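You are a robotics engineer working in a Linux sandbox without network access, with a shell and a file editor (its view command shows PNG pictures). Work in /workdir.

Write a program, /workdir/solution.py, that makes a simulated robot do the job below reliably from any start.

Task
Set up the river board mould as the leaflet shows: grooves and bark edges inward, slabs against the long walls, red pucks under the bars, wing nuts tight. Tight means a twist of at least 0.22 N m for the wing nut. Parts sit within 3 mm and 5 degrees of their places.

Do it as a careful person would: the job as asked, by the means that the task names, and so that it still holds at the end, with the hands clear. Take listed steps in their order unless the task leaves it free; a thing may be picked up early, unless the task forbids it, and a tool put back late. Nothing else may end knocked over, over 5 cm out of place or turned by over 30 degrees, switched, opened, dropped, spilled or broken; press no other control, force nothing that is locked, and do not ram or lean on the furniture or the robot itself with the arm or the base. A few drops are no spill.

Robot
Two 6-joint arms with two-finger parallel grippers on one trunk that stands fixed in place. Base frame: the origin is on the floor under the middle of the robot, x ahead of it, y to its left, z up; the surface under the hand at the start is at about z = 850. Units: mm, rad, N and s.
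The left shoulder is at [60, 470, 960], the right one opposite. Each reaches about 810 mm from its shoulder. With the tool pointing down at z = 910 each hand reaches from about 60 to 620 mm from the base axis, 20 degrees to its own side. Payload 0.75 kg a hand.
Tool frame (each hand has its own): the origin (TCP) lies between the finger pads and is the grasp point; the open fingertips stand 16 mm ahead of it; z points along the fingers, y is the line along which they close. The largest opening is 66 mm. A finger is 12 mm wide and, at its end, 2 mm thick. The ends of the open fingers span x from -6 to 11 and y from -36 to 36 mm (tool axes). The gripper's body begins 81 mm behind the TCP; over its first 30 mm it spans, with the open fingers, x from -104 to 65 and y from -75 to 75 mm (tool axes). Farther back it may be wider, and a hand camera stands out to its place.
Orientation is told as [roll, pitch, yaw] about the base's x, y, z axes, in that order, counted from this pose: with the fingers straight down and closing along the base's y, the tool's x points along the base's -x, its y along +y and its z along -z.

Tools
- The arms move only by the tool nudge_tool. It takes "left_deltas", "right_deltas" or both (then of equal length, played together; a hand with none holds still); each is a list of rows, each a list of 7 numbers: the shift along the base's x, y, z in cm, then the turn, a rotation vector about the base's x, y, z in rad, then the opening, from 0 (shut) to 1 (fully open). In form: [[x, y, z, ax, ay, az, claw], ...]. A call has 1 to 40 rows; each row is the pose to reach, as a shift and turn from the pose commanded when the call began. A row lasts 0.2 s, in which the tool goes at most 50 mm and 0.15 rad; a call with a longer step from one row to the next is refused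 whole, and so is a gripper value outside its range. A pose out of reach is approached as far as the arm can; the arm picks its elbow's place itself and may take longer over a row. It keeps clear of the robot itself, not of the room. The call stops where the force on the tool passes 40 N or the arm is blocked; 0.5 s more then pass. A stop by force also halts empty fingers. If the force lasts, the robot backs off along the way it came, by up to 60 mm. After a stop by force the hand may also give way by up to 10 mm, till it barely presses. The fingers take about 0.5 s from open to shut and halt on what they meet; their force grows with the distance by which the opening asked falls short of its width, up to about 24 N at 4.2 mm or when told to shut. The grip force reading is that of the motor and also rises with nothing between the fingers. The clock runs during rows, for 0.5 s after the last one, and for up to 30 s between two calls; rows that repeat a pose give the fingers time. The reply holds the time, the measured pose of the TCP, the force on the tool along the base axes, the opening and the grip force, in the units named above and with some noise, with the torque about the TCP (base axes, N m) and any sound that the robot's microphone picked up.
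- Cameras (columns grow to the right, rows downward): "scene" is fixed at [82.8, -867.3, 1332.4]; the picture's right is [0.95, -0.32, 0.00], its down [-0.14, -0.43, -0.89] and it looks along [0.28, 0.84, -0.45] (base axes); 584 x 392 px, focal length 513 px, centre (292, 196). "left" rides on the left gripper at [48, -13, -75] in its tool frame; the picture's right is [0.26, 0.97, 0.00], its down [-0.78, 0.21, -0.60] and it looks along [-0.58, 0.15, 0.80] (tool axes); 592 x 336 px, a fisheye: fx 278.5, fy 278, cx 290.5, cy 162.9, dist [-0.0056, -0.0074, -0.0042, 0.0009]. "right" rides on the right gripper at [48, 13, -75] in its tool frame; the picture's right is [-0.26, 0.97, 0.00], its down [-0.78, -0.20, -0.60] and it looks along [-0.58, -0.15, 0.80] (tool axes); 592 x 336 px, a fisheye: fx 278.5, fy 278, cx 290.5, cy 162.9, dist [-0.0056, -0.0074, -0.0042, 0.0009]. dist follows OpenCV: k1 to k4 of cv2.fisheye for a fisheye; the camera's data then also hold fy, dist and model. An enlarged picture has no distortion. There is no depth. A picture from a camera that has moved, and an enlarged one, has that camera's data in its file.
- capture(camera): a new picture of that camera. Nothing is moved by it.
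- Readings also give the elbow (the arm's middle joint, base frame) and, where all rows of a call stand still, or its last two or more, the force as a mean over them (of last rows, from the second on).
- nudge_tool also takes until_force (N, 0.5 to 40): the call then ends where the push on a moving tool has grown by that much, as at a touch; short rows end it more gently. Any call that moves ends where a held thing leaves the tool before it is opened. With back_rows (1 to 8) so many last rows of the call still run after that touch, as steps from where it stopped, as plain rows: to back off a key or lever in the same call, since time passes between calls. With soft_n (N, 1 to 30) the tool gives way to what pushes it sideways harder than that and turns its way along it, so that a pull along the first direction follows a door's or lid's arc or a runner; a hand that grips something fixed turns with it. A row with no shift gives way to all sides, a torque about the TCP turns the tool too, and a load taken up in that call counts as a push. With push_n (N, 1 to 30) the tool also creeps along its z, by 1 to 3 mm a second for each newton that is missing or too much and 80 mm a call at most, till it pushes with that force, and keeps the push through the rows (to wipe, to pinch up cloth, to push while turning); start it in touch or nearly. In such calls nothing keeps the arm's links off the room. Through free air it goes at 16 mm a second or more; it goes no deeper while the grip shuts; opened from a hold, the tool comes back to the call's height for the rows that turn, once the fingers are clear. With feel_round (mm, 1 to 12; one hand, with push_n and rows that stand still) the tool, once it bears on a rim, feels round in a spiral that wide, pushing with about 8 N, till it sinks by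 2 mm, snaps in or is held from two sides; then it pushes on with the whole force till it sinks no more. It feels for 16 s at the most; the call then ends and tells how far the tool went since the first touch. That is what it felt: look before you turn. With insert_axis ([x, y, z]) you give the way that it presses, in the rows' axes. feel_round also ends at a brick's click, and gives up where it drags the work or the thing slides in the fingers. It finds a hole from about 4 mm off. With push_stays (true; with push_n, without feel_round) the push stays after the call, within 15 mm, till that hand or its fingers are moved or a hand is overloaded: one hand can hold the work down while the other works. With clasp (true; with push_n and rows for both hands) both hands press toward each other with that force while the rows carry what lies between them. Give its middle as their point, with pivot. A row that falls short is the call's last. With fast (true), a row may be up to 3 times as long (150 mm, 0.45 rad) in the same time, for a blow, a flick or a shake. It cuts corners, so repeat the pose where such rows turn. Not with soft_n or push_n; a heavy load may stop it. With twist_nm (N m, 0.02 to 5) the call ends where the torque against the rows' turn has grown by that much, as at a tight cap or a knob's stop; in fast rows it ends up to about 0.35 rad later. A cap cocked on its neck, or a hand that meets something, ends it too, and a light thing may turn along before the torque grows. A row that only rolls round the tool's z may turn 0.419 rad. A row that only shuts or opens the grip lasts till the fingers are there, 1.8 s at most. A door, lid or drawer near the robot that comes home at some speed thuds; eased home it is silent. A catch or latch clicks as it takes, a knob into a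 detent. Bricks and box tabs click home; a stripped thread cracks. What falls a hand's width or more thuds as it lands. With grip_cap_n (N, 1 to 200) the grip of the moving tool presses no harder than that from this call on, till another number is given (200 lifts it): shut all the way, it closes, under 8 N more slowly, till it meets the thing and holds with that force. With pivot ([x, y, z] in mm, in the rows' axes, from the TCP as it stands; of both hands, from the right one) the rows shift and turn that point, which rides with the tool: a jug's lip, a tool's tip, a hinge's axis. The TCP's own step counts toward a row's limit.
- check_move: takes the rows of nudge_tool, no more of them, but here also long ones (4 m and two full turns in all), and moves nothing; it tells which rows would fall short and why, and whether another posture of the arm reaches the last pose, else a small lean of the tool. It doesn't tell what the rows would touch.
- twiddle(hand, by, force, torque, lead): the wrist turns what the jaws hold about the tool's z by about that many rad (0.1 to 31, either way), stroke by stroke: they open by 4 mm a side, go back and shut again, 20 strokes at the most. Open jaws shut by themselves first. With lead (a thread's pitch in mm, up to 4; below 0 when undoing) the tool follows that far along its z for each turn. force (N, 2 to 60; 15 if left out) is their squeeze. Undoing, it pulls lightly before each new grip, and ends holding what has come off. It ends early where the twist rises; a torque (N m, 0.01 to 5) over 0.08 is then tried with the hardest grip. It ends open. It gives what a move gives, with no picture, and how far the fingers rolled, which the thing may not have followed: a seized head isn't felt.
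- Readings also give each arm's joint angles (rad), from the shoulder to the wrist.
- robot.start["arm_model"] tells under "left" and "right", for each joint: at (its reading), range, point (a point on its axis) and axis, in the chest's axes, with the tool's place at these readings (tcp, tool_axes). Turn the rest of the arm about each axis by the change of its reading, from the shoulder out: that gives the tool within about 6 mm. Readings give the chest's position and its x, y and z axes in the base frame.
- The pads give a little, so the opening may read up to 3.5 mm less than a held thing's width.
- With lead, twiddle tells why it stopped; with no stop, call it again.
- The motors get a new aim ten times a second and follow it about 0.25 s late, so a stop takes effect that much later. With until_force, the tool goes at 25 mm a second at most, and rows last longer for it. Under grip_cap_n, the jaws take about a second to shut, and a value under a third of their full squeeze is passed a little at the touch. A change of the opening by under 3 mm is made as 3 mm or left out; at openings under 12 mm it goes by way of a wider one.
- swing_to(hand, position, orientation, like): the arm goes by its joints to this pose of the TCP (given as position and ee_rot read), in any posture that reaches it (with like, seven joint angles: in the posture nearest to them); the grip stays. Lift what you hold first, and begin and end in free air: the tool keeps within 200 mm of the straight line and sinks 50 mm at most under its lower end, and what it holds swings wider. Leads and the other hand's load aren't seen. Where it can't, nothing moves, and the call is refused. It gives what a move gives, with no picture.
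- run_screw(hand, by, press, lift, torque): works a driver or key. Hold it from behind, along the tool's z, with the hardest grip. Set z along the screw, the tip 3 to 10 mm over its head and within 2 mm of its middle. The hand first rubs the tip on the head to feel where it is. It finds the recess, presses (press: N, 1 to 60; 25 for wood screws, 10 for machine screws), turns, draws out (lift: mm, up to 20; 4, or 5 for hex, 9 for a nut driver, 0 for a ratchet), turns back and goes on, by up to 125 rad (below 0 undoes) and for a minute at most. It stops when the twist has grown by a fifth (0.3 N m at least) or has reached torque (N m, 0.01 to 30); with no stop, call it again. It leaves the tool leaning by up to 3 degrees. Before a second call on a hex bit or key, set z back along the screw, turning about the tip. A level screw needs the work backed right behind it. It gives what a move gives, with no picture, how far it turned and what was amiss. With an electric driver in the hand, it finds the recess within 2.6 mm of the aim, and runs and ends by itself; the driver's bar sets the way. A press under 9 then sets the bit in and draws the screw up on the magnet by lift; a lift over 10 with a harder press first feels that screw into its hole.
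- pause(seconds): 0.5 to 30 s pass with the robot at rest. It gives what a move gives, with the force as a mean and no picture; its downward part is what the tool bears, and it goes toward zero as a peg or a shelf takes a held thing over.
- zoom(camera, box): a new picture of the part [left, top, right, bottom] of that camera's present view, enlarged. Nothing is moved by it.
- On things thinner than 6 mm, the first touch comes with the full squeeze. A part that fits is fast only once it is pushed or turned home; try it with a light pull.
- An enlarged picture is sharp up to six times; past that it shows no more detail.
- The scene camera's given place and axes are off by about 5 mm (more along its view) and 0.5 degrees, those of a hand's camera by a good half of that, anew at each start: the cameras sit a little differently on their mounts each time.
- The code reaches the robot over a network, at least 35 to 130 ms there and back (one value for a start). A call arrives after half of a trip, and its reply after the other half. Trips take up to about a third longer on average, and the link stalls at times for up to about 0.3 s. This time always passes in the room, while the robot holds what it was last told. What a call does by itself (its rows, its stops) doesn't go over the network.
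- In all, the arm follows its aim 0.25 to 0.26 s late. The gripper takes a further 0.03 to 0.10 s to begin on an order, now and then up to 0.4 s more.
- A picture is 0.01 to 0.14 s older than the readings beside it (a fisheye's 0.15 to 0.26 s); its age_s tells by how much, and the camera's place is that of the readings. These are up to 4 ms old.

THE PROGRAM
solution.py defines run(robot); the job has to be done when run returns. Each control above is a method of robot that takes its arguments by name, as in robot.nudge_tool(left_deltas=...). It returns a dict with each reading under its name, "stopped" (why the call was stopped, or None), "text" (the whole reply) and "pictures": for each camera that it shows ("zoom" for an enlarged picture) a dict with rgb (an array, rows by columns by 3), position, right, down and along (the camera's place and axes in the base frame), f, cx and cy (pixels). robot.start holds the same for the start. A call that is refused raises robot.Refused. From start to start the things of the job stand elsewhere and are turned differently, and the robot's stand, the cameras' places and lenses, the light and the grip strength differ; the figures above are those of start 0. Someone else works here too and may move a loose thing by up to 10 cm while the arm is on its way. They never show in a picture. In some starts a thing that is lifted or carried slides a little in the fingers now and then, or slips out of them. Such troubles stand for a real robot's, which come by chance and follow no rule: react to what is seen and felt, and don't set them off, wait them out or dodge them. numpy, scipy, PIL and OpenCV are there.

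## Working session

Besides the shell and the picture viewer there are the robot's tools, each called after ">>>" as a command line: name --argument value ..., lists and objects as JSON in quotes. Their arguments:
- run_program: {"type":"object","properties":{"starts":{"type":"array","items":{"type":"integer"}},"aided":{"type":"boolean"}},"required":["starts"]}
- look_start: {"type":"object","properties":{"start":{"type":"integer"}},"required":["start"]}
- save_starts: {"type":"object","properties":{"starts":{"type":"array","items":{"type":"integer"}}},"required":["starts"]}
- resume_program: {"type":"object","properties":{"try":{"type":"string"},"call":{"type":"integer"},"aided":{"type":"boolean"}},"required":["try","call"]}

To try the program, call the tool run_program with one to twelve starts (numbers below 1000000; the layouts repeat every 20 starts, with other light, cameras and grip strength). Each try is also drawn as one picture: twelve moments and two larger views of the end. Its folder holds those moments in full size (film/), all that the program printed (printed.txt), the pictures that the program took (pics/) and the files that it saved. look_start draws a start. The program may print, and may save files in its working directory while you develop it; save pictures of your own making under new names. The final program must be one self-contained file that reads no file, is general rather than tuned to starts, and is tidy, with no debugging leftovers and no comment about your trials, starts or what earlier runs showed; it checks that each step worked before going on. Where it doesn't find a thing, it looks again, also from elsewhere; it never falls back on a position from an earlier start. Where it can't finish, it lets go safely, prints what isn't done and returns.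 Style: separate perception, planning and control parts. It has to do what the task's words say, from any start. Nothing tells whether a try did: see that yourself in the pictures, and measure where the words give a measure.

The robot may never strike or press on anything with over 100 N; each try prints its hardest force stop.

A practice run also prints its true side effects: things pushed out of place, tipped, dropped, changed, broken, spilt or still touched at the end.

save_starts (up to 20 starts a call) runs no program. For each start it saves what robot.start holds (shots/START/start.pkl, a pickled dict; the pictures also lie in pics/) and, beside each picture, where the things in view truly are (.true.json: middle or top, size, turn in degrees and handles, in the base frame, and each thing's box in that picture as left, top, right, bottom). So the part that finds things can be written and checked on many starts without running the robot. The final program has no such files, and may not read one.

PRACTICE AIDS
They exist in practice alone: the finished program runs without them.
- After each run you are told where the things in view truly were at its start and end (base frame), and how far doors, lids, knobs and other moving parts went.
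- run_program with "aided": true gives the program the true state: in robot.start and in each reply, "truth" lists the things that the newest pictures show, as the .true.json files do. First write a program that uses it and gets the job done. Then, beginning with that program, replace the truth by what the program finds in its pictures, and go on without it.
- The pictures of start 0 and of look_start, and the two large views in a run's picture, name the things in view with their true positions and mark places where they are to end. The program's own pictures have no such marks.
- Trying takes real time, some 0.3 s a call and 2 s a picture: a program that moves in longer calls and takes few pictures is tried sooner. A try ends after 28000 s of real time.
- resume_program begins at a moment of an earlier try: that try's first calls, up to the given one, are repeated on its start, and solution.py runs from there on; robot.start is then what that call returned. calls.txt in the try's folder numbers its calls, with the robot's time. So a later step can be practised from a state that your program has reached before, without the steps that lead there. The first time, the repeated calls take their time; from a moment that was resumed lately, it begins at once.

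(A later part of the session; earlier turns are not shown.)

>>> run_program --starts '[100,101,104,106,107,109,110,112,113,114,117,118]'

```text
start 100: the program ran to its end; ended at 1922 s after 977 calls; force stops 0; side effects: none; picture: runs/044_start100/film.png
truly, at the start (base frame, mm): long mould wall middle [527.0, 10.0, 882.0], turned -96.0 degrees; end wall middle [379.0, 487.0, 882.0], turned -62.0 degrees; clamp bar middle [390.0, -199.0, 870.0], turned -96.0 degrees; long mould wall middle [586.0, 4.0, 882.0], turned 84.0 degrees; end wall middle [566.0, 546.0, 876.0], turned -59.0 degrees; clamp bar middle [384.0, -259.0, 870.0], turned -96.0 degrees; walnut slab middle [455.0, 250.0, 874.0], turned 174.0 degrees; ash slab middle [465.0, 341.0, 874.0], turned 174.0 degrees; pressure puck middle [283.0, -309.0, 869.0], turned -96.0 degrees; wide washer middle [278.0, -361.0, 871.0], turned -96.0 degrees; pressure puck middle [353.0, -316.0, 869.0], turned -96.0 degrees; wide washer middle [347.0, -368.0, 871.0], turned -96.0 degrees; pressure puck middle [433.0, -328.0, 869.0], turned 84.0 degrees; wide washer middle [417.0, -375.0, 871.0], turned -96.0 degrees; pressure puck middle [546.0, -366.0, 869.0], turned -24.0 degrees; wide washer middle [487.0, -383.0, 871.0], turned -96.0 degrees
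truly, at the end (base frame, mm): long mould wall middle [290.0, 35.0, 899.0], turned -96.0 degrees; end wall middle [392.0, 176.0, 899.0], turned -96.0 degrees; clamp bar middle [370.0, -55.0, 927.0], turned 84.0 degrees; long mould wall middle [465.0, 17.0, 899.0], turned 84.0 degrees; end wall middle [363.0, -124.0, 899.0], turned -96.0 degrees; clamp bar middle [387.0, 104.0, 927.0], turned 84.0 degrees; walnut slab middle [330.0, 32.0, 891.0], turned -96.0 degrees; ash slab middle [425.0, 19.0, 891.0], turned 84.0 degrees; pressure puck middle [422.0, -60.0, 911.0], turned -57.0 degrees; wide washer middle [456.0, -63.0, 936.0], turned 154.0 degrees; pressure puck middle [317.0, -49.0, 911.0], turned -148.0 degrees; wide washer middle [282.0, -46.0, 936.0], turned -115.0 degrees; pressure puck middle [438.0, 100.0, 911.0], turned 152.0 degrees; wide washer middle [299.0, 114.0, 936.0], turned -16.0 degrees; pressure puck middle [333.0, 111.0, 911.0], turned -15.0 degrees; wide washer middle [472.0, 96.0, 936.0], turned -144.0 degrees
Setback with the end wall: lost sight of the end wall
Setback with the walnut slab: stopped in row 15 (left hand): the held thing left the tool; the commanded pose is now the measured one
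Setback with the walnut slab: lost sight of the walnut slab
The mould is set up.

start 101: the program ran to its end; ended at 2070 s after 1049 calls; force stops 0; side effects: none; picture: runs/044_start101/film.png
truly, at the start (base frame, mm): long mould wall middle [577.0, 110.0, 882.0], turned -96.0 degrees; end wall middle [483.0, 527.0, 882.0], turned -96.0 degrees; clamp bar middle [440.0, -99.0, 870.0], turned -96.0 degrees; long mould wall middle [636.0, 104.0, 882.0], turned 84.0 degrees; end wall middle [568.0, 571.0, 882.0], turned -96.0 degrees; clamp bar middle [434.0, -159.0, 870.0], turned -96.0 degrees; walnut slab middle [506.0, 350.0, 874.0], turned 174.0 degrees; ash slab middle [515.0, 441.0, 874.0], turned 174.0 degrees; pressure puck middle [333.0, -209.0, 869.0], turned -96.0 degrees; wide washer middle [328.0, -261.0, 871.0], turned -96.0 degrees; pressure puck middle [403.0, -216.0, 869.0], turned -96.0 degrees; wide washer middle [397.0, -269.0, 871.0], turned -96.0 degrees; pressure puck middle [472.0, -223.0, 869.0], turned -96.0 degrees; wide washer middle [467.0, -276.0, 871.0], turned -96.0 degrees; pressure puck middle [577.0, -223.0, 869.0], turned -26.0 degrees; wide washer middle [537.0, -283.0, 871.0], turned -96.0 degrees
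truly, at the end (base frame, mm): long mould wall middle [340.0, 136.0, 899.0], turned -96.0 degrees; end wall middle [444.0, 276.0, 899.0], turned 84.0 degrees; clamp bar middle [437.0, 206.0, 927.0], turned 84.0 degrees; long mould wall middle [515.0, 118.0, 899.0], turned 84.0 degrees; end wall middle [411.0, -23.0, 899.0], turned -96.0 degrees; clamp bar middle [420.0, 47.0, 927.0], turned -96.0 degrees; walnut slab middle [380.0, 133.0, 891.0], turned -96.0 degrees; ash slab middle [475.0, 120.0, 891.0], turned 84.0 degrees; pressure puck middle [381.0, 211.0, 911.0], turned -128.0 degrees; wide washer middle [349.0, 214.0, 936.0], turned -173.0 degrees; pressure puck middle [366.0, 51.0, 911.0], turned 173.0 degrees; wide washer middle [332.0, 55.0, 936.0], turned 76.0 degrees; pressure puck middle [473.0, 41.0, 911.0], turned -128.0 degrees; wide washer middle [506.0, 37.0, 936.0], turned 33.0 degrees; pressure puck middle [489.0, 200.0, 911.0], turned -75.0 degrees; wide washer middle [523.0, 197.0, 936.0], turned 158.0 degrees
Setback with the puck: lost sight of the puck
The mould is set up.

start 104: the program ran to its end; ended at 1741 s after 885 calls; force stops 0; side effects: none; picture: runs/044_start104/film.png
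truly, at the start (base frame, mm): long mould wall middle [527.0, 10.0, 882.0], turned -96.0 degrees; end wall middle [429.0, 420.0, 882.0], turned 97.0 degrees; clamp bar middle [390.0, -199.0, 870.0], turned -96.0 degrees; long mould wall middle [586.0, 4.0, 882.0], turned 84.0 degrees; end wall middle [578.0, 549.0, 860.0], turned 111.0 degrees; clamp bar middle [384.0, -259.0, 870.0], turned -96.0 degrees; walnut slab middle [455.0, 250.0, 874.0], turned 174.0 degrees; ash slab middle [465.0, 341.0, 874.0], turned 174.0 degrees; pressure puck middle [283.0, -309.0, 869.0], turned -96.0 degrees; wide washer middle [278.0, -361.0, 871.0], turned -96.0 degrees; pressure puck middle [353.0, -316.0, 869.0], turned -96.0 degrees; wide washer middle [347.0, -368.0, 871.0], turned -96.0 degrees; pressure puck middle [432.0, -326.0, 869.0], turned 169.0 degrees; wide washer middle [417.0, -375.0, 871.0], turned -96.0 degrees; pressure puck middle [529.0, -353.0, 869.0], turned 47.0 degrees; wide washer middle [487.0, -383.0, 871.0], turned -96.0 degrees
truly, at the end (base frame, mm): long mould wall middle [289.0, 35.0, 899.0], turned -96.0 degrees; end wall middle [393.0, 176.0, 899.0], turned -96.0 degrees; clamp bar middle [370.0, -53.0, 927.0], turned -96.0 degrees; long mould wall middle [465.0, 18.0, 899.0], turned 84.0 degrees; end wall middle [361.0, -123.0, 899.0], turned 84.0 degrees; clamp bar middle [385.0, 106.0, 927.0], turned -96.0 degrees; walnut slab middle [329.0, 33.0, 891.0], turned -96.0 degrees; ash slab middle [424.0, 20.0, 891.0], turned 84.0 degrees; pressure puck middle [315.0, -48.0, 911.0], turned 168.0 degrees; wide washer middle [456.0, -63.0, 936.0], turned 103.0 degrees; pressure puck middle [422.0, -60.0, 911.0], turned 36.0 degrees; wide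 washer middle [282.0, -45.0, 936.0], turned 141.0 degrees; pressure puck middle [439.0, 100.0, 911.0], turned 35.0 degrees; wide washer middle [298.0, 114.0, 936.0], turned 35.0 degrees; pressure puck middle [331.0, 110.0, 911.0], turned -49.0 degrees; wing nut middle [456.0, -63.0, 947.0], turned 34.0 degrees
The mould is set up.

start 106: the program ran to its end; ended at 2277 s after 1125 calls; force stops 0; side effects: none; picture: runs/044_start106/film.png
truly, at the start (base frame, mm): long mould wall middle [527.0, 60.0, 882.0], turned -96.0 degrees; end wall middle [433.0, 477.0, 882.0], turned -96.0 degrees; clamp bar middle [390.0, -149.0, 870.0], turned -96.0 degrees; long mould wall middle [586.0, 54.0, 882.0], turned 84.0 degrees; end wall middle [479.0, 610.0, 860.0], turned -94.0 degrees; clamp bar middle [384.0, -209.0, 870.0], turned -96.0 degrees; walnut slab middle [455.0, 300.0, 874.0], turned 174.0 degrees; ash slab middle [465.0, 391.0, 874.0], turned 174.0 degrees; pressure puck middle [283.0, -259.0, 869.0], turned -96.0 degrees; wide washer middle [278.0, -311.0, 871.0], turned -96.0 degrees; pressure puck middle [353.0, -266.0, 869.0], turned -96.0 degrees; wide washer middle [347.0, -318.0, 871.0], turned -96.0 degrees; pressure puck middle [422.0, -273.0, 869.0], turned -96.0 degrees; wide washer middle [417.0, -325.0, 871.0], turned -96.0 degrees; pressure puck middle [534.0, -277.0, 869.0], turned -113.0 degrees; wide washer middle [487.0, -333.0, 871.0], turned -96.0 degrees
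truly, at the end (base frame, mm): long mould wall middle [290.0, 86.0, 899.0], turned -96.0 degrees; end wall middle [391.0, 227.0, 899.0], turned -96.0 degrees; clamp bar middle [370.0, -3.0, 927.0], turned -96.0 degrees; long mould wall middle [465.0, 68.0, 899.0], turned 84.0 degrees; end wall middle [363.0, -73.0, 899.0], turned -96.0 degrees; clamp bar middle [385.0, 155.0, 927.0], turned 84.0 degrees; walnut slab middle [330.0, 83.0, 891.0], turned -96.0 degrees; ash slab middle [425.0, 71.0, 891.0], turned 84.0 degrees; pressure puck middle [315.0, 2.0, 911.0], turned -161.0 degrees; wide washer middle [456.0, -13.0, 936.0], turned 130.0 degrees; pressure puck middle [332.0, 162.0, 911.0], turned -151.0 degrees; wide washer middle [282.0, 5.0, 936.0], turned 40.0 degrees; pressure puck middle [421.0, -8.0, 911.0], turned 102.0 degrees; wide washer middle [473.0, 147.0, 936.0], turned 137.0 degrees; pressure puck middle [440.0, 151.0, 911.0], turned -118.0 degrees; wide washer middle [299.0, 165.0, 936.0], turned 18.0 degrees
Setback with the long wall: stopped in row 7 (left hand): the held thing left the tool; the commanded pose is now the measured one
Setback with the end wall: lost sight of the end wall
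Setback with the end wall: lost sight of the end wall
Setback with the walnut slab: stopped in row 4 (left hand): the held thing left the tool; the commanded pose is now the measured one
Setback with the wing nut: stopped in row 7 (right hand): the held thing left the tool; the commanded pose is now the measured one
The mould is set up.

start 107: the program ran to its end; ended at 1707 s after 881 calls; force stops 0; side effects: none; picture: runs/044_start107/film.png
truly, at the start (base frame, mm): long mould wall middle [577.0, -40.0, 882.0], turned -96.0 degrees; end wall middle [483.0, 377.0, 882.0], turned -96.0 degrees; clamp bar middle [440.0, -249.0, 870.0], turned -96.0 degrees; long mould wall middle [622.0, -30.0, 882.0], turned 89.0 degrees; end wall middle [591.0, 509.0, 870.0], turned -115.0 degrees; clamp bar middle [434.0, -309.0, 870.0], turned -96.0 degrees; walnut slab middle [505.0, 200.0, 874.0], turned 174.0 degrees; ash slab middle [515.0, 291.0, 874.0], turned 174.0 degrees; pressure puck middle [333.0, -359.0, 869.0], turned -96.0 degrees; wide washer middle [328.0, -411.0, 871.0], turned -96.0 degrees; pressure puck middle [403.0, -366.0, 869.0], turned -96.0 degrees; wide washer middle [397.0, -419.0, 871.0], turned -96.0 degrees; pressure puck middle [489.0, -386.0, 869.0], turned 83.0 degrees; wide washer middle [467.0, -426.0, 871.0], turned -96.0 degrees; pressure puck middle [565.0, -385.0, 869.0], turned 56.0 degrees; wide washer middle [537.0, -433.0, 871.0], turned -96.0 degrees
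truly, at the end (base frame, mm): long mould wall middle [339.0, -15.0, 899.0], turned -96.0 degrees; end wall middle [442.0, 126.0, 899.0], turned 84.0 degrees; clamp bar middle [420.0, -103.0, 927.0], turned -96.0 degrees; long mould wall middle [515.0, -32.0, 899.0], turned 84.0 degrees; end wall middle [414.0, -173.0, 899.0], turned 84.0 degrees; clamp bar middle [436.0, 56.0, 927.0], turned -96.0 degrees; walnut slab middle [379.0, -20.0, 891.0], turned -96.0 degrees; ash slab middle [475.0, -27.0, 891.0], turned 84.0 degrees; pressure puck middle [366.0, -98.0, 911.0], turned -52.0 degrees; wide washer middle [507.0, -112.0, 936.0], turned 90.0 degrees; pressure puck middle [473.0, -109.0, 911.0], turned 6.0 degrees; wide washer middle [333.0, -95.0, 936.0], turned 117.0 degrees; pressure puck middle [381.0, 59.0, 911.0], turned -141.0 degrees; wide washer middle [348.0, 63.0, 936.0], turned 4.0 degrees; pressure puck middle [489.0, 50.0, 911.0], turned 126.0 degrees; wide washer middle [522.0, 47.0, 936.0], turned 37.0 degrees
The mould is set up.

start 109: the program ran to its end; ended at 1753 s after 922 calls; force stops 0; side effects: none; picture: runs/044_start109/film.png
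truly, at the start (base frame, mm): long mould wall middle [527.0, 10.0, 882.0], turned -96.0 degrees; end wall middle [433.0, 427.0, 882.0], turned -96.0 degrees; clamp bar middle [390.0, -199.0, 870.0], turned -96.0 degrees; long mould wall middle [586.0, 4.0, 882.0], turned 84.0 degrees; end wall middle [518.0, 471.0, 882.0], turned -96.0 degrees; clamp bar middle [384.0, -259.0, 870.0], turned -96.0 degrees; walnut slab middle [455.0, 250.0, 874.0], turned 174.0 degrees; ash slab middle [465.0, 341.0, 874.0], turned 174.0 degrees; pressure puck middle [283.0, -309.0, 869.0], turned -96.0 degrees; wide washer middle [278.0, -361.0, 871.0], turned -96.0 degrees; pressure puck middle [353.0, -316.0, 869.0], turned -96.0 degrees; wide washer middle [347.0, -368.0, 871.0], turned -96.0 degrees; pressure puck middle [422.0, -323.0, 869.0], turned -96.0 degrees; wide washer middle [417.0, -375.0, 871.0], turned -96.0 degrees; pressure puck middle [540.0, -405.0, 869.0], turned 65.0 degrees; wide washer middle [487.0, -383.0, 871.0], turned -96.0 degrees
truly, at the end (base frame, mm): long mould wall middle [290.0, 35.0, 899.0], turned -96.0 degrees; end wall middle [392.0, 176.0, 899.0], turned 84.0 degrees; clamp bar middle [370.0, -53.0, 927.0], turned -96.0 degrees; long mould wall middle [465.0, 17.0, 899.0], turned 84.0 degrees; end wall middle [362.0, -124.0, 899.0], turned -96.0 degrees; clamp bar middle [386.0, 105.0, 927.0], turned 84.0 degrees; walnut slab middle [330.0, 33.0, 891.0], turned -96.0 degrees; ash slab middle [425.0, 20.0, 891.0], turned 84.0 degrees; pressure puck middle [422.0, -59.0, 911.0], turned -87.0 degrees; wide washer middle [456.0, -63.0, 936.0], turned 63.0 degrees; pressure puck middle [316.0, -48.0, 911.0], turned -163.0 degrees;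 wide washer middle [283.0, -45.0, 936.0], turned 110.0 degrees; pressure puck middle [332.0, 110.0, 911.0], turned 106.0 degrees; wide washer middle [299.0, 114.0, 936.0], turned 175.0 degrees; pressure puck middle [439.0, 101.0, 911.0], turned 14.0 degrees; wide washer middle [472.0, 97.0, 936.0], turned 41.0 degrees
The mould is set up.

start 110: the program ran to its end; ended at 2024 s after 1035 calls; force stops 0; side effects: none; picture: runs/044_start110/film.png
truly, at the start (base frame, mm): long mould wall middle [577.0, 10.0, 882.0], turned -96.0 degrees; end wall middle [483.0, 427.0, 882.0], turned -96.0 degrees; clamp bar middle [440.0, -199.0, 870.0], turned -96.0 degrees; long mould wall middle [636.0, 4.0, 882.0], turned 84.0 degrees; end wall middle [598.0, 559.0, 877.0], turned 22.0 degrees; clamp bar middle [434.0, -259.0, 870.0], turned -96.0 degrees; walnut slab middle [505.0, 250.0, 874.0], turned 174.0 degrees; ash slab middle [515.0, 341.0, 874.0], turned 174.0 degrees; pressure puck middle [333.0, -309.0, 869.0], turned -96.0 degrees; wide washer middle [328.0, -361.0, 871.0], turned -96.0 degrees; pressure puck middle [403.0, -316.0, 869.0], turned -96.0 degrees; wide washer middle [397.0, -368.0, 871.0], turned -96.0 degrees; pressure puck middle [472.0, -323.0, 869.0], turned -96.0 degrees; wide washer middle [467.0, -375.0, 871.0], turned -96.0 degrees; pressure puck middle [565.0, -344.0, 869.0], turned 29.0 degrees; wide washer middle [537.0, -383.0, 871.0], turned -96.0 degrees
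truly, at the end (base frame, mm): long mould wall middle [340.0, 36.0, 899.0], turned -96.0 degrees; end wall middle [443.0, 176.0, 899.0], turned 84.0 degrees; clamp bar middle [421.0, -53.0, 927.0], turned -96.0 degrees; long mould wall middle [516.0, 17.0, 899.0], turned 84.0 degrees; end wall middle [412.0, -123.0, 899.0], turned 84.0 degrees; clamp bar middle [435.0, 106.0, 927.0], turned 84.0 degrees; walnut slab middle [380.0, 30.0, 891.0], turned -96.0 degrees; ash slab middle [475.0, 20.0, 891.0], turned 84.0 degrees; pressure puck middle [473.0, -58.0, 911.0], turned 63.0 degrees; wide washer middle [507.0, -62.0, 936.0], turned 96.0 degrees; pressure puck middle [366.0, -51.0, 911.0], turned -122.0 degrees; wide washer middle [332.0, -45.0, 936.0], turned 68.0 degrees; pressure puck middle [489.0, 101.0, 911.0], turned 110.0 degrees; wide washer middle [349.0, 115.0, 936.0], turned -112.0 degrees; pressure puck middle [383.0, 109.0, 911.0], turned -68.0 degrees; wide washer middle [523.0, 97.0, 936.0], turned -22.0 degrees
The mould is set up.

start 112: the program ran to its end; ended at 1078 s after 437 calls; force stops 0; side effects: none; picture: runs/044_start112/film.png
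truly, at the start (base frame, mm): long mould wall middle [526.0, 10.0, 882.0], turned -96.0 degrees; end wall middle [433.0, 427.0, 882.0], turned -96.0 degrees; clamp bar middle [390.0, -199.0, 870.0], turned -96.0 degrees; long mould wall middle [570.0, -31.0, 882.0], turned -88.0 degrees; end wall middle [508.0, 548.0, 877.0], turned 42.0 degrees; clamp bar middle [384.0, -259.0, 870.0], turned -96.0 degrees; walnut slab middle [455.0, 250.0, 874.0], turned 174.0 degrees; ash slab middle [465.0, 341.0, 874.0], turned 174.0 degrees; pressure puck middle [283.0, -309.0, 869.0], turned -96.0 degrees; wide washer middle [278.0, -361.0, 871.0], turned -96.0 degrees; pressure puck middle [353.0, -316.0, 869.0], turned -96.0 degrees; wide washer middle [347.0, -368.0, 871.0], turned -96.0 degrees; pressure puck middle [422.0, -323.0, 869.0], turned -96.0 degrees; wide washer middle [417.0, -375.0, 871.0], turned -96.0 degrees; pressure puck middle [536.0, -351.0, 869.0], turned 102.0 degrees; wide washer middle [487.0, -383.0, 871.0], turned -96.0 degrees
truly, at the end (base frame, mm): long mould wall middle [290.0, 36.0, 899.0], turned -96.0 degrees; end wall middle [394.0, 175.0, 899.0], turned 84.0 degrees; clamp bar middle [390.0, -199.0, 870.0], turned -96.0 degrees; long mould wall middle [464.0, 16.0, 899.0], turned 83.0 degrees; end wall middle [360.0, -123.0, 899.0], turned 84.0 degrees; clamp bar middle [384.0, -259.0, 870.0], turned -96.0 degrees; walnut slab middle [329.0, 31.0, 891.0], turned -96.0 degrees; ash slab middle [460.0, 262.0, 890.0], turned 159.0 degrees; pressure puck middle [283.0, -309.0, 869.0], turned -96.0 degrees; wide washer middle [278.0, -361.0, 871.0], turned -96.0 degrees; pressure puck middle [353.0, -316.0, 869.0], turned -96.0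 degrees; wide washer middle [347.0, -368.0, 871.0], turned -96.0 degrees; pressure puck middle [422.0, -323.0, 869.0], turned -96.0 degrees; wide washer middle [417.0, -376.0, 871.0], turned -96.0 degrees; pressure puck middle [536.0, -351.0, 869.0], turned 102.0 degrees; wide washer middle [487.0, -383.0, 871.0], turned -96.0 degrees
Setback with the long wall: stopped in row 9 (left hand): the held thing left the tool; the commanded pose is now the measured one
Setback with the end wall: lost sight of the end wall
Setback with the walnut slab: stopped in row 19 (left hand): the held thing left the tool; the commanded pose is now the measured one
Stopped: no ash slab was found
Not done: ash slab not in its place; bar not in its place; puck not in its place; washer not in its place; wing nut not in its place.

start 113: the program ran to its end; ended at 1797 s after 936 calls; force stops 0; side effects: none; picture: runs/044_start113/film.png
truly, at the start (base frame, mm): long mould wall middle [527.0, 10.0, 882.0], turned -96.0 degrees; end wall middle [463.0, 415.0, 882.0], turned 95.0 degrees; clamp bar middle [390.0, -199.0, 870.0], turned -96.0 degrees; long mould wall middle [586.0, 4.0, 882.0], turned 84.0 degrees; end wall middle [554.0, 529.0, 879.0], turned -155.0 degrees; clamp bar middle [384.0, -259.0, 870.0], turned -96.0 degrees; walnut slab middle [455.0, 250.0, 874.0], turned 174.0 degrees; ash slab middle [465.0, 341.0, 874.0], turned 174.0 degrees; pressure puck middle [283.0, -309.0, 869.0], turned -96.0 degrees; wide washer middle [278.0, -361.0, 871.0], turned -96.0 degrees; pressure puck middle [346.0, -322.0, 869.0], turned 161.0 degrees; wide washer middle [347.0, -368.0, 871.0], turned -96.0 degrees; pressure puck middle [422.0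, -323.0, 869.0], turned -96.0 degrees; wide washer middle [417.0, -375.0, 871.0], turned -96.0 degrees; pressure puck middle [551.0, -303.0, 869.0], turned 58.0 degrees; wide washer middle [487.0, -383.0, 871.0], turned -96.0 degrees
truly, at the end (base frame, mm): long mould wall middle [289.0, 36.0, 899.0], turned -96.0 degrees; end wall middle [391.0, 177.0, 899.0], turned -96.0 degrees; clamp bar middle [370.0, -53.0, 927.0], turned -96.0 degrees; long mould wall middle [465.0, 18.0, 899.0], turned 84.0 degrees; end wall middle [364.0, -123.0, 899.0], turned 84.0 degrees; clamp bar middle [385.0, 106.0, 927.0], turned -96.0 degrees; walnut slab middle [329.0, 33.0, 891.0], turned -96.0 degrees; ash slab middle [425.0, 21.0, 891.0], turned 84.0 degrees; pressure puck middle [316.0, -48.0, 911.0], turned -131.0 degrees; wide washer middle [457.0, -62.0, 936.0], turned 176.0 degrees; pressure puck middle [422.0, -58.0, 911.0], turned -85.0 degrees; wide washer middle [282.0, -45.0, 936.0], turned 162.0 degrees; pressure puck middle [440.0, 100.0, 911.0], turned 70.0 degrees; wide washer middle [299.0, 115.0, 936.0], turned 118.0 degrees; pressure puck middle [332.0, 113.0, 911.0], turned 8.0 degrees; wide washer middle [472.0, 97.0, 936.0], turned 33.0 degrees
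The mould is set up.

start 114: the program ran to its end; ended at 1800 s after 922 calls; force stops 0; side effects: none; picture: runs/044_start114/film.png
truly, at the start (base frame, mm): long mould wall middle [508.0, -3.0, 882.0], turned 89.0 degrees; end wall middle [433.0, 427.0, 882.0], turned -96.0 degrees; clamp bar middle [390.0, -199.0, 870.0], turned -96.0 degrees; long mould wall middle [586.0, 4.0, 882.0], turned 84.0 degrees; end wall middle [489.0, 499.0, 882.0], turned 102.0 degrees; clamp bar middle [384.0, -259.0, 870.0], turned -96.0 degrees; walnut slab middle [455.0, 250.0, 874.0], turned 174.0 degrees; ash slab middle [465.0, 341.0, 874.0], turned 174.0 degrees; pressure puck middle [283.0, -309.0, 869.0], turned -96.0 degrees; wide washer middle [278.0, -361.0, 871.0], turned -96.0 degrees; pressure puck middle [353.0, -316.0, 869.0], turned -96.0 degrees; wide washer middle [347.0, -368.0, 871.0], turned -96.0 degrees; pressure puck middle [422.0, -323.0, 869.0], turned -96.0 degrees; wide washer middle [417.0, -376.0, 871.0], turned -96.0 degrees; pressure puck middle [514.0, -373.0, 869.0], turned -42.0 degrees; wide washer middle [487.0, -383.0, 871.0], turned -96.0 degrees
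truly, at the end (base frame, mm): long mould wall middle [465.0, 18.0, 899.0], turned 84.0 degrees; end wall middle [393.0, 176.0, 899.0], turned 84.0 degrees; clamp bar middle [370.0, -53.0, 927.0], turned 84.0 degrees; long mould wall middle [290.0, 36.0, 899.0], turned -96.0 degrees; end wall middle [361.0, -123.0, 899.0], turned -96.0 degrees; clamp bar middle [386.0, 105.0, 927.0], turned -96.0 degrees; walnut slab middle [330.0, 33.0, 891.0], turned -96.0 degrees; ash slab middle [425.0, 20.0, 891.0], turned 84.0 degrees; pressure puck middle [422.0, -61.0, 911.0], turned -107.0 degrees; wide washer middle [456.0, -63.0, 936.0], turned 108.0 degrees; pressure puck middle [315.0, -48.0, 911.0], turned -115.0 degrees; wide washer middle [283.0, -44.0, 936.0], turned -34.0 degrees; pressure puck middle [439.0, 100.0, 911.0], turned -122.0 degrees; wide washer middle [299.0, 115.0, 936.0], turned 76.0 degrees; pressure puck middle [332.0, 112.0, 911.0], turned -3.0 degrees; wide washer middle [473.0, 97.0, 936.0], turned 90.0 degrees
Setback with the long wall: lost sight of the long wall
The mould is set up.

start 117: the program ran to its end; ended at 2229 s after 1018 calls; force stops 4, the hardest at 51 N; side effects: none; picture: runs/044_start117/film.png
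truly, at the start (base frame, mm): long mould wall middle [527.0, -40.0, 882.0], turned -96.0 degrees; end wall middle [388.0, 368.0, 882.0], turned -96.0 degrees; clamp bar middle [390.0, -249.0, 870.0], turned -96.0 degrees; long mould wall middle [586.0, -46.0, 882.0], turned 84.0 degrees; end wall middle [499.0, 502.0, 877.0], turned -153.0 degrees; clamp bar middle [384.0, -309.0, 870.0], turned -96.0 degrees; walnut slab middle [455.0, 200.0, 874.0], turned 174.0 degrees; ash slab middle [465.0, 291.0, 874.0], turned 174.0 degrees; pressure puck middle [283.0, -359.0, 869.0], turned -96.0 degrees; wide washer middle [278.0, -411.0, 871.0], turned -96.0 degrees; pressure puck middle [353.0, -366.0, 869.0], turned -96.0 degrees; wide washer middle [347.0, -418.0, 871.0], turned -96.0 degrees; pressure puck middle [385.0, -368.0, 869.0], turned 147.0 degrees; wide washer middle [417.0, -425.0, 871.0], turned -96.0 degrees; pressure puck middle [542.0, -385.0, 869.0], turned -2.0 degrees; wide washer middle [487.0, -433.0, 871.0], turned -96.0 degrees
truly, at the end (base frame, mm): long mould wall middle [290.0, -14.0, 899.0], turned -96.0 degrees; end wall middle [393.0, 126.0, 899.0], turned 84.0 degrees; clamp bar middle [370.0, -104.0, 927.0], turned 84.0 degrees; long mould wall middle [465.0, -32.0, 899.0], turned 84.0 degrees; end wall middle [361.0, -173.0, 899.0], turned -96.0 degrees; clamp bar middle [386.0, 56.0, 927.0], turned -96.0 degrees; walnut slab middle [330.0, -20.0, 891.0], turned -96.0 degrees; ash slab middle [425.0, -27.0, 891.0], turned 84.0 degrees; pressure puck middle [439.0, 50.0, 911.0], turned -41.0 degrees; wide washer middle [456.0, -113.0, 936.0], turned 14.0 degrees; pressure puck middle [423.0, -110.0, 911.0], turned 66.0 degrees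; wide washer middle [282.0, -95.0, 936.0], turned -82.0 degrees; pressure puck middle [316.0, -98.0, 911.0], turned -21.0 degrees; wide washer middle [299.0, 64.0, 936.0], turned -116.0 degrees; pressure puck middle [333.0, 60.0, 911.0], turned 127.0 degrees; wide washer middle [472.0, 47.0, 936.0], turned 18.0 degrees
Setback with the end wall: lost sight of the end wall
Setback with the puck: stopped in row 3 (right hand): the force on the tool passed its limit at 51 N (the readings are from after the stop); the commanded pose is now the measured one
Setback with the puck: stopped in row 7 (right hand): the force on the tool passed its limit at 44 N (the readings are from after the stop); the commanded pose is now the measured one
Setback with the puck: stopped in row 8 (right hand): the force on the tool passed its limit at 42 N (the readings are from after the stop); the commanded pose is now the measured one
Setback with the puck: stopped in row 3 (right hand): the force on the tool passed its limit at 49 N (the readings are from after the stop); the commanded pose is now the measured one
Setback with the bar: lost sight of the bar
Setback with the bar: lost sight of the bar
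The mould is set up.

start 118: the program ran to its end; ended at 2367 s after 993 calls; force stops 1, the hardest at 50 N; side effects: none; picture: runs/044_start118/film.png
truly, at the start (base frame, mm): long mould wall middle [527.0, 10.0, 882.0], turned -96.0 degrees; end wall middle [433.0, 427.0, 882.0], turned -96.0 degrees; clamp bar middle [390.0, -199.0, 870.0], turned -96.0 degrees; long mould wall middle [586.0, 4.0, 882.0], turned 84.0 degrees; end wall middle [510.0, 565.0, 877.0], turned 153.0 degrees; clamp bar middle [384.0, -259.0, 870.0], turned -96.0 degrees; walnut slab middle [455.0, 250.0, 874.0], turned 174.0 degrees; ash slab middle [465.0, 341.0, 874.0], turned 174.0 degrees; pressure puck middle [283.0, -309.0, 869.0], turned -96.0 degrees; wide washer middle [278.0, -361.0, 871.0], turned -96.0 degrees; pressure puck middle [353.0, -316.0, 869.0], turned -96.0 degrees; wide washer middle [347.0, -368.0, 871.0], turned -96.0 degrees; pressure puck middle [422.0, -323.0, 869.0], turned -96.0 degrees; wide washer middle [417.0, -375.0, 871.0], turned -96.0 degrees; pressure puck middle [494.0, -334.0, 869.0], turned 62.0 degrees; wide washer middle [487.0, -383.0, 871.0], turned -96.0 degrees
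truly, at the end (base frame, mm): long mould wall middle [284.0, 27.0, 899.0], turned -94.0 degrees; end wall middle [381.0, 170.0, 899.0], turned -94.0 degrees; clamp bar middle [367.0, -60.0, 927.0], turned 86.0 degrees; long mould wall middle [460.0, 14.0, 899.0], turned 86.0 degrees; end wall middle [362.0, -130.0, 899.0], turned 86.0 degrees; clamp bar middle [379.0, 98.0, 927.0], turned -94.0 degrees; walnut slab middle [324.0, 24.0, 891.0], turned -94.0 degrees; ash slab middle [419.0, 18.0, 891.0], turned 86.0 degrees; pressure puck middle [418.0, -64.0, 911.0], turned -85.0 degrees; wide washer middle [278.0, -361.0, 871.0], turned -96.0 degrees; pressure puck middle [313.0, -57.0, 911.0], turned -145.0 degrees; wide washer middle [347.0, -368.0, 871.0], turned -96.0 degrees; pressure puck middle [432.0, 96.0, 911.0], turned 108.0 degrees; wide washer middle [417.0, -375.0, 871.0], turned -96.0 degrees; pressure puck middle [325.0, 103.0, 911.0], turned 131.0 degrees; wide washer middle [487.0, -382.0, 871.0], turned -96.0 degrees
Setback with the long wall: stopped in row 3 (right hand): the force on the tool passed its limit at 50 N (the readings are from after the stop); the commanded pose is now the measured one
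Setback with the walnut slab: lost sight of the walnut slab
Setback with the bar: lost sight of the bar
Setback with the bar: lost sight of the bar
Setback with the bar: lost sight of the bar
Setback with the bar: lost sight of the bar
Setback with the bar: lost sight of the bar
Setback with the bar: lost sight of the bar
Setback with the bar: lost sight of the bar
Setback with the bar: lost sight of the bar
Setback with the bar: lost sight of the bar
Setback with the bar: lost sight of the bar
Setback with the bar: lost sight of the bar
Setback with the bar: lost sight of the bar
Setback with the bar: lost sight of the bar
Setback with the bar: lost sight of the bar
Setback with the bar: lost sight of the bar
Stopped: the bar would not go in place
Not done: bar not in its place; washer not in its place; wing nut not in its place.
```

```bash
cd /workdir && ls runs | tail -30 && cat runs/044_start112/printed.txt | tail -30 && cat runs/044_start118/printed.txt | tail -40 && cat runs/044_start117/printed.txt | tail -30
```

```text
040_start62
040_start68
040_start70
040_start71
040_start79
041_start56
043_start81
043_start82
043_start83
043_start85
043_start87
043_start88
043_start90
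043_start91
043_start93
043_start95
043_start96
043_start99
044_start100
044_start101
044_start104
044_start106
044_start107
044_start109
044_start110
044_start112
044_start113
044_start114
044_start117
044_start118
Setback with the long wall: stopped in row 9 (left hand): the held thing left the tool; the commanded pose is now the measured one
Setback with the end wall: lost sight of the end wall
Setback with the walnut slab: stopped in row 19 (left hand): the held thing left the tool; the commanded pose is now the measured one
Stopped: no ash slab was found
Not done: ash slab not in its place; bar not in its place; puck not in its place; washer not in its place; wing nut not in its place.
Setback with the long wall: stopped in row 3 (right hand): the force on the tool passed its limit at 50 N (the readings are from after the stop); the commanded pose is now the measured one
Setback with the walnut slab: lost sight of the walnut slab
Setback with the bar: lost sight of the bar
Setback with the bar: lost sight of the bar
Setback with the bar: lost sight of the bar
Setback with the bar: lost sight of the bar
Setback with the bar: lost sight of the bar
Setback with the bar: lost sight of the bar
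Setback with the bar: lost sight of the bar
Setback with the bar: lost sight of the bar
Setback with the bar: lost sight of the bar
Setback with the bar: lost sight of the bar
Setback with the bar: lost sight of the bar
Setback with the bar: lost sight of the bar
Setback with the bar: lost sight of the bar
Setback with the bar: lost sight of the bar
Setback with the bar: lost sight of the bar
Stopped: the bar would not go in place
Not done: bar not in its place; washer not in its place; wing nut not in its place.
Setback with the end wall: lost sight of the end wall
Setback with the puck: stopped in row 3 (right hand): the force on the tool passed its limit at 51 N (the readings are from after the stop); the commanded pose is now the measured one
Setback with the puck: stopped in row 7 (right hand): the force on the tool passed its limit at 44 N (the readings are from after the stop); the commanded pose is now the measured one
Setback with the puck: stopped in row 8 (right hand): the force on the tool passed its limit at 42 N (the readings are from after the stop); the commanded pose is now the measured one
Setback with the puck: stopped in row 3 (right hand): the force on the tool passed its limit at 49 N (the readings are from after the stop); the commanded pose is now the measured one
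Setback with the bar: lost sight of the bar
Setback with the bar: lost sight of the bar
The mould is set up.
```

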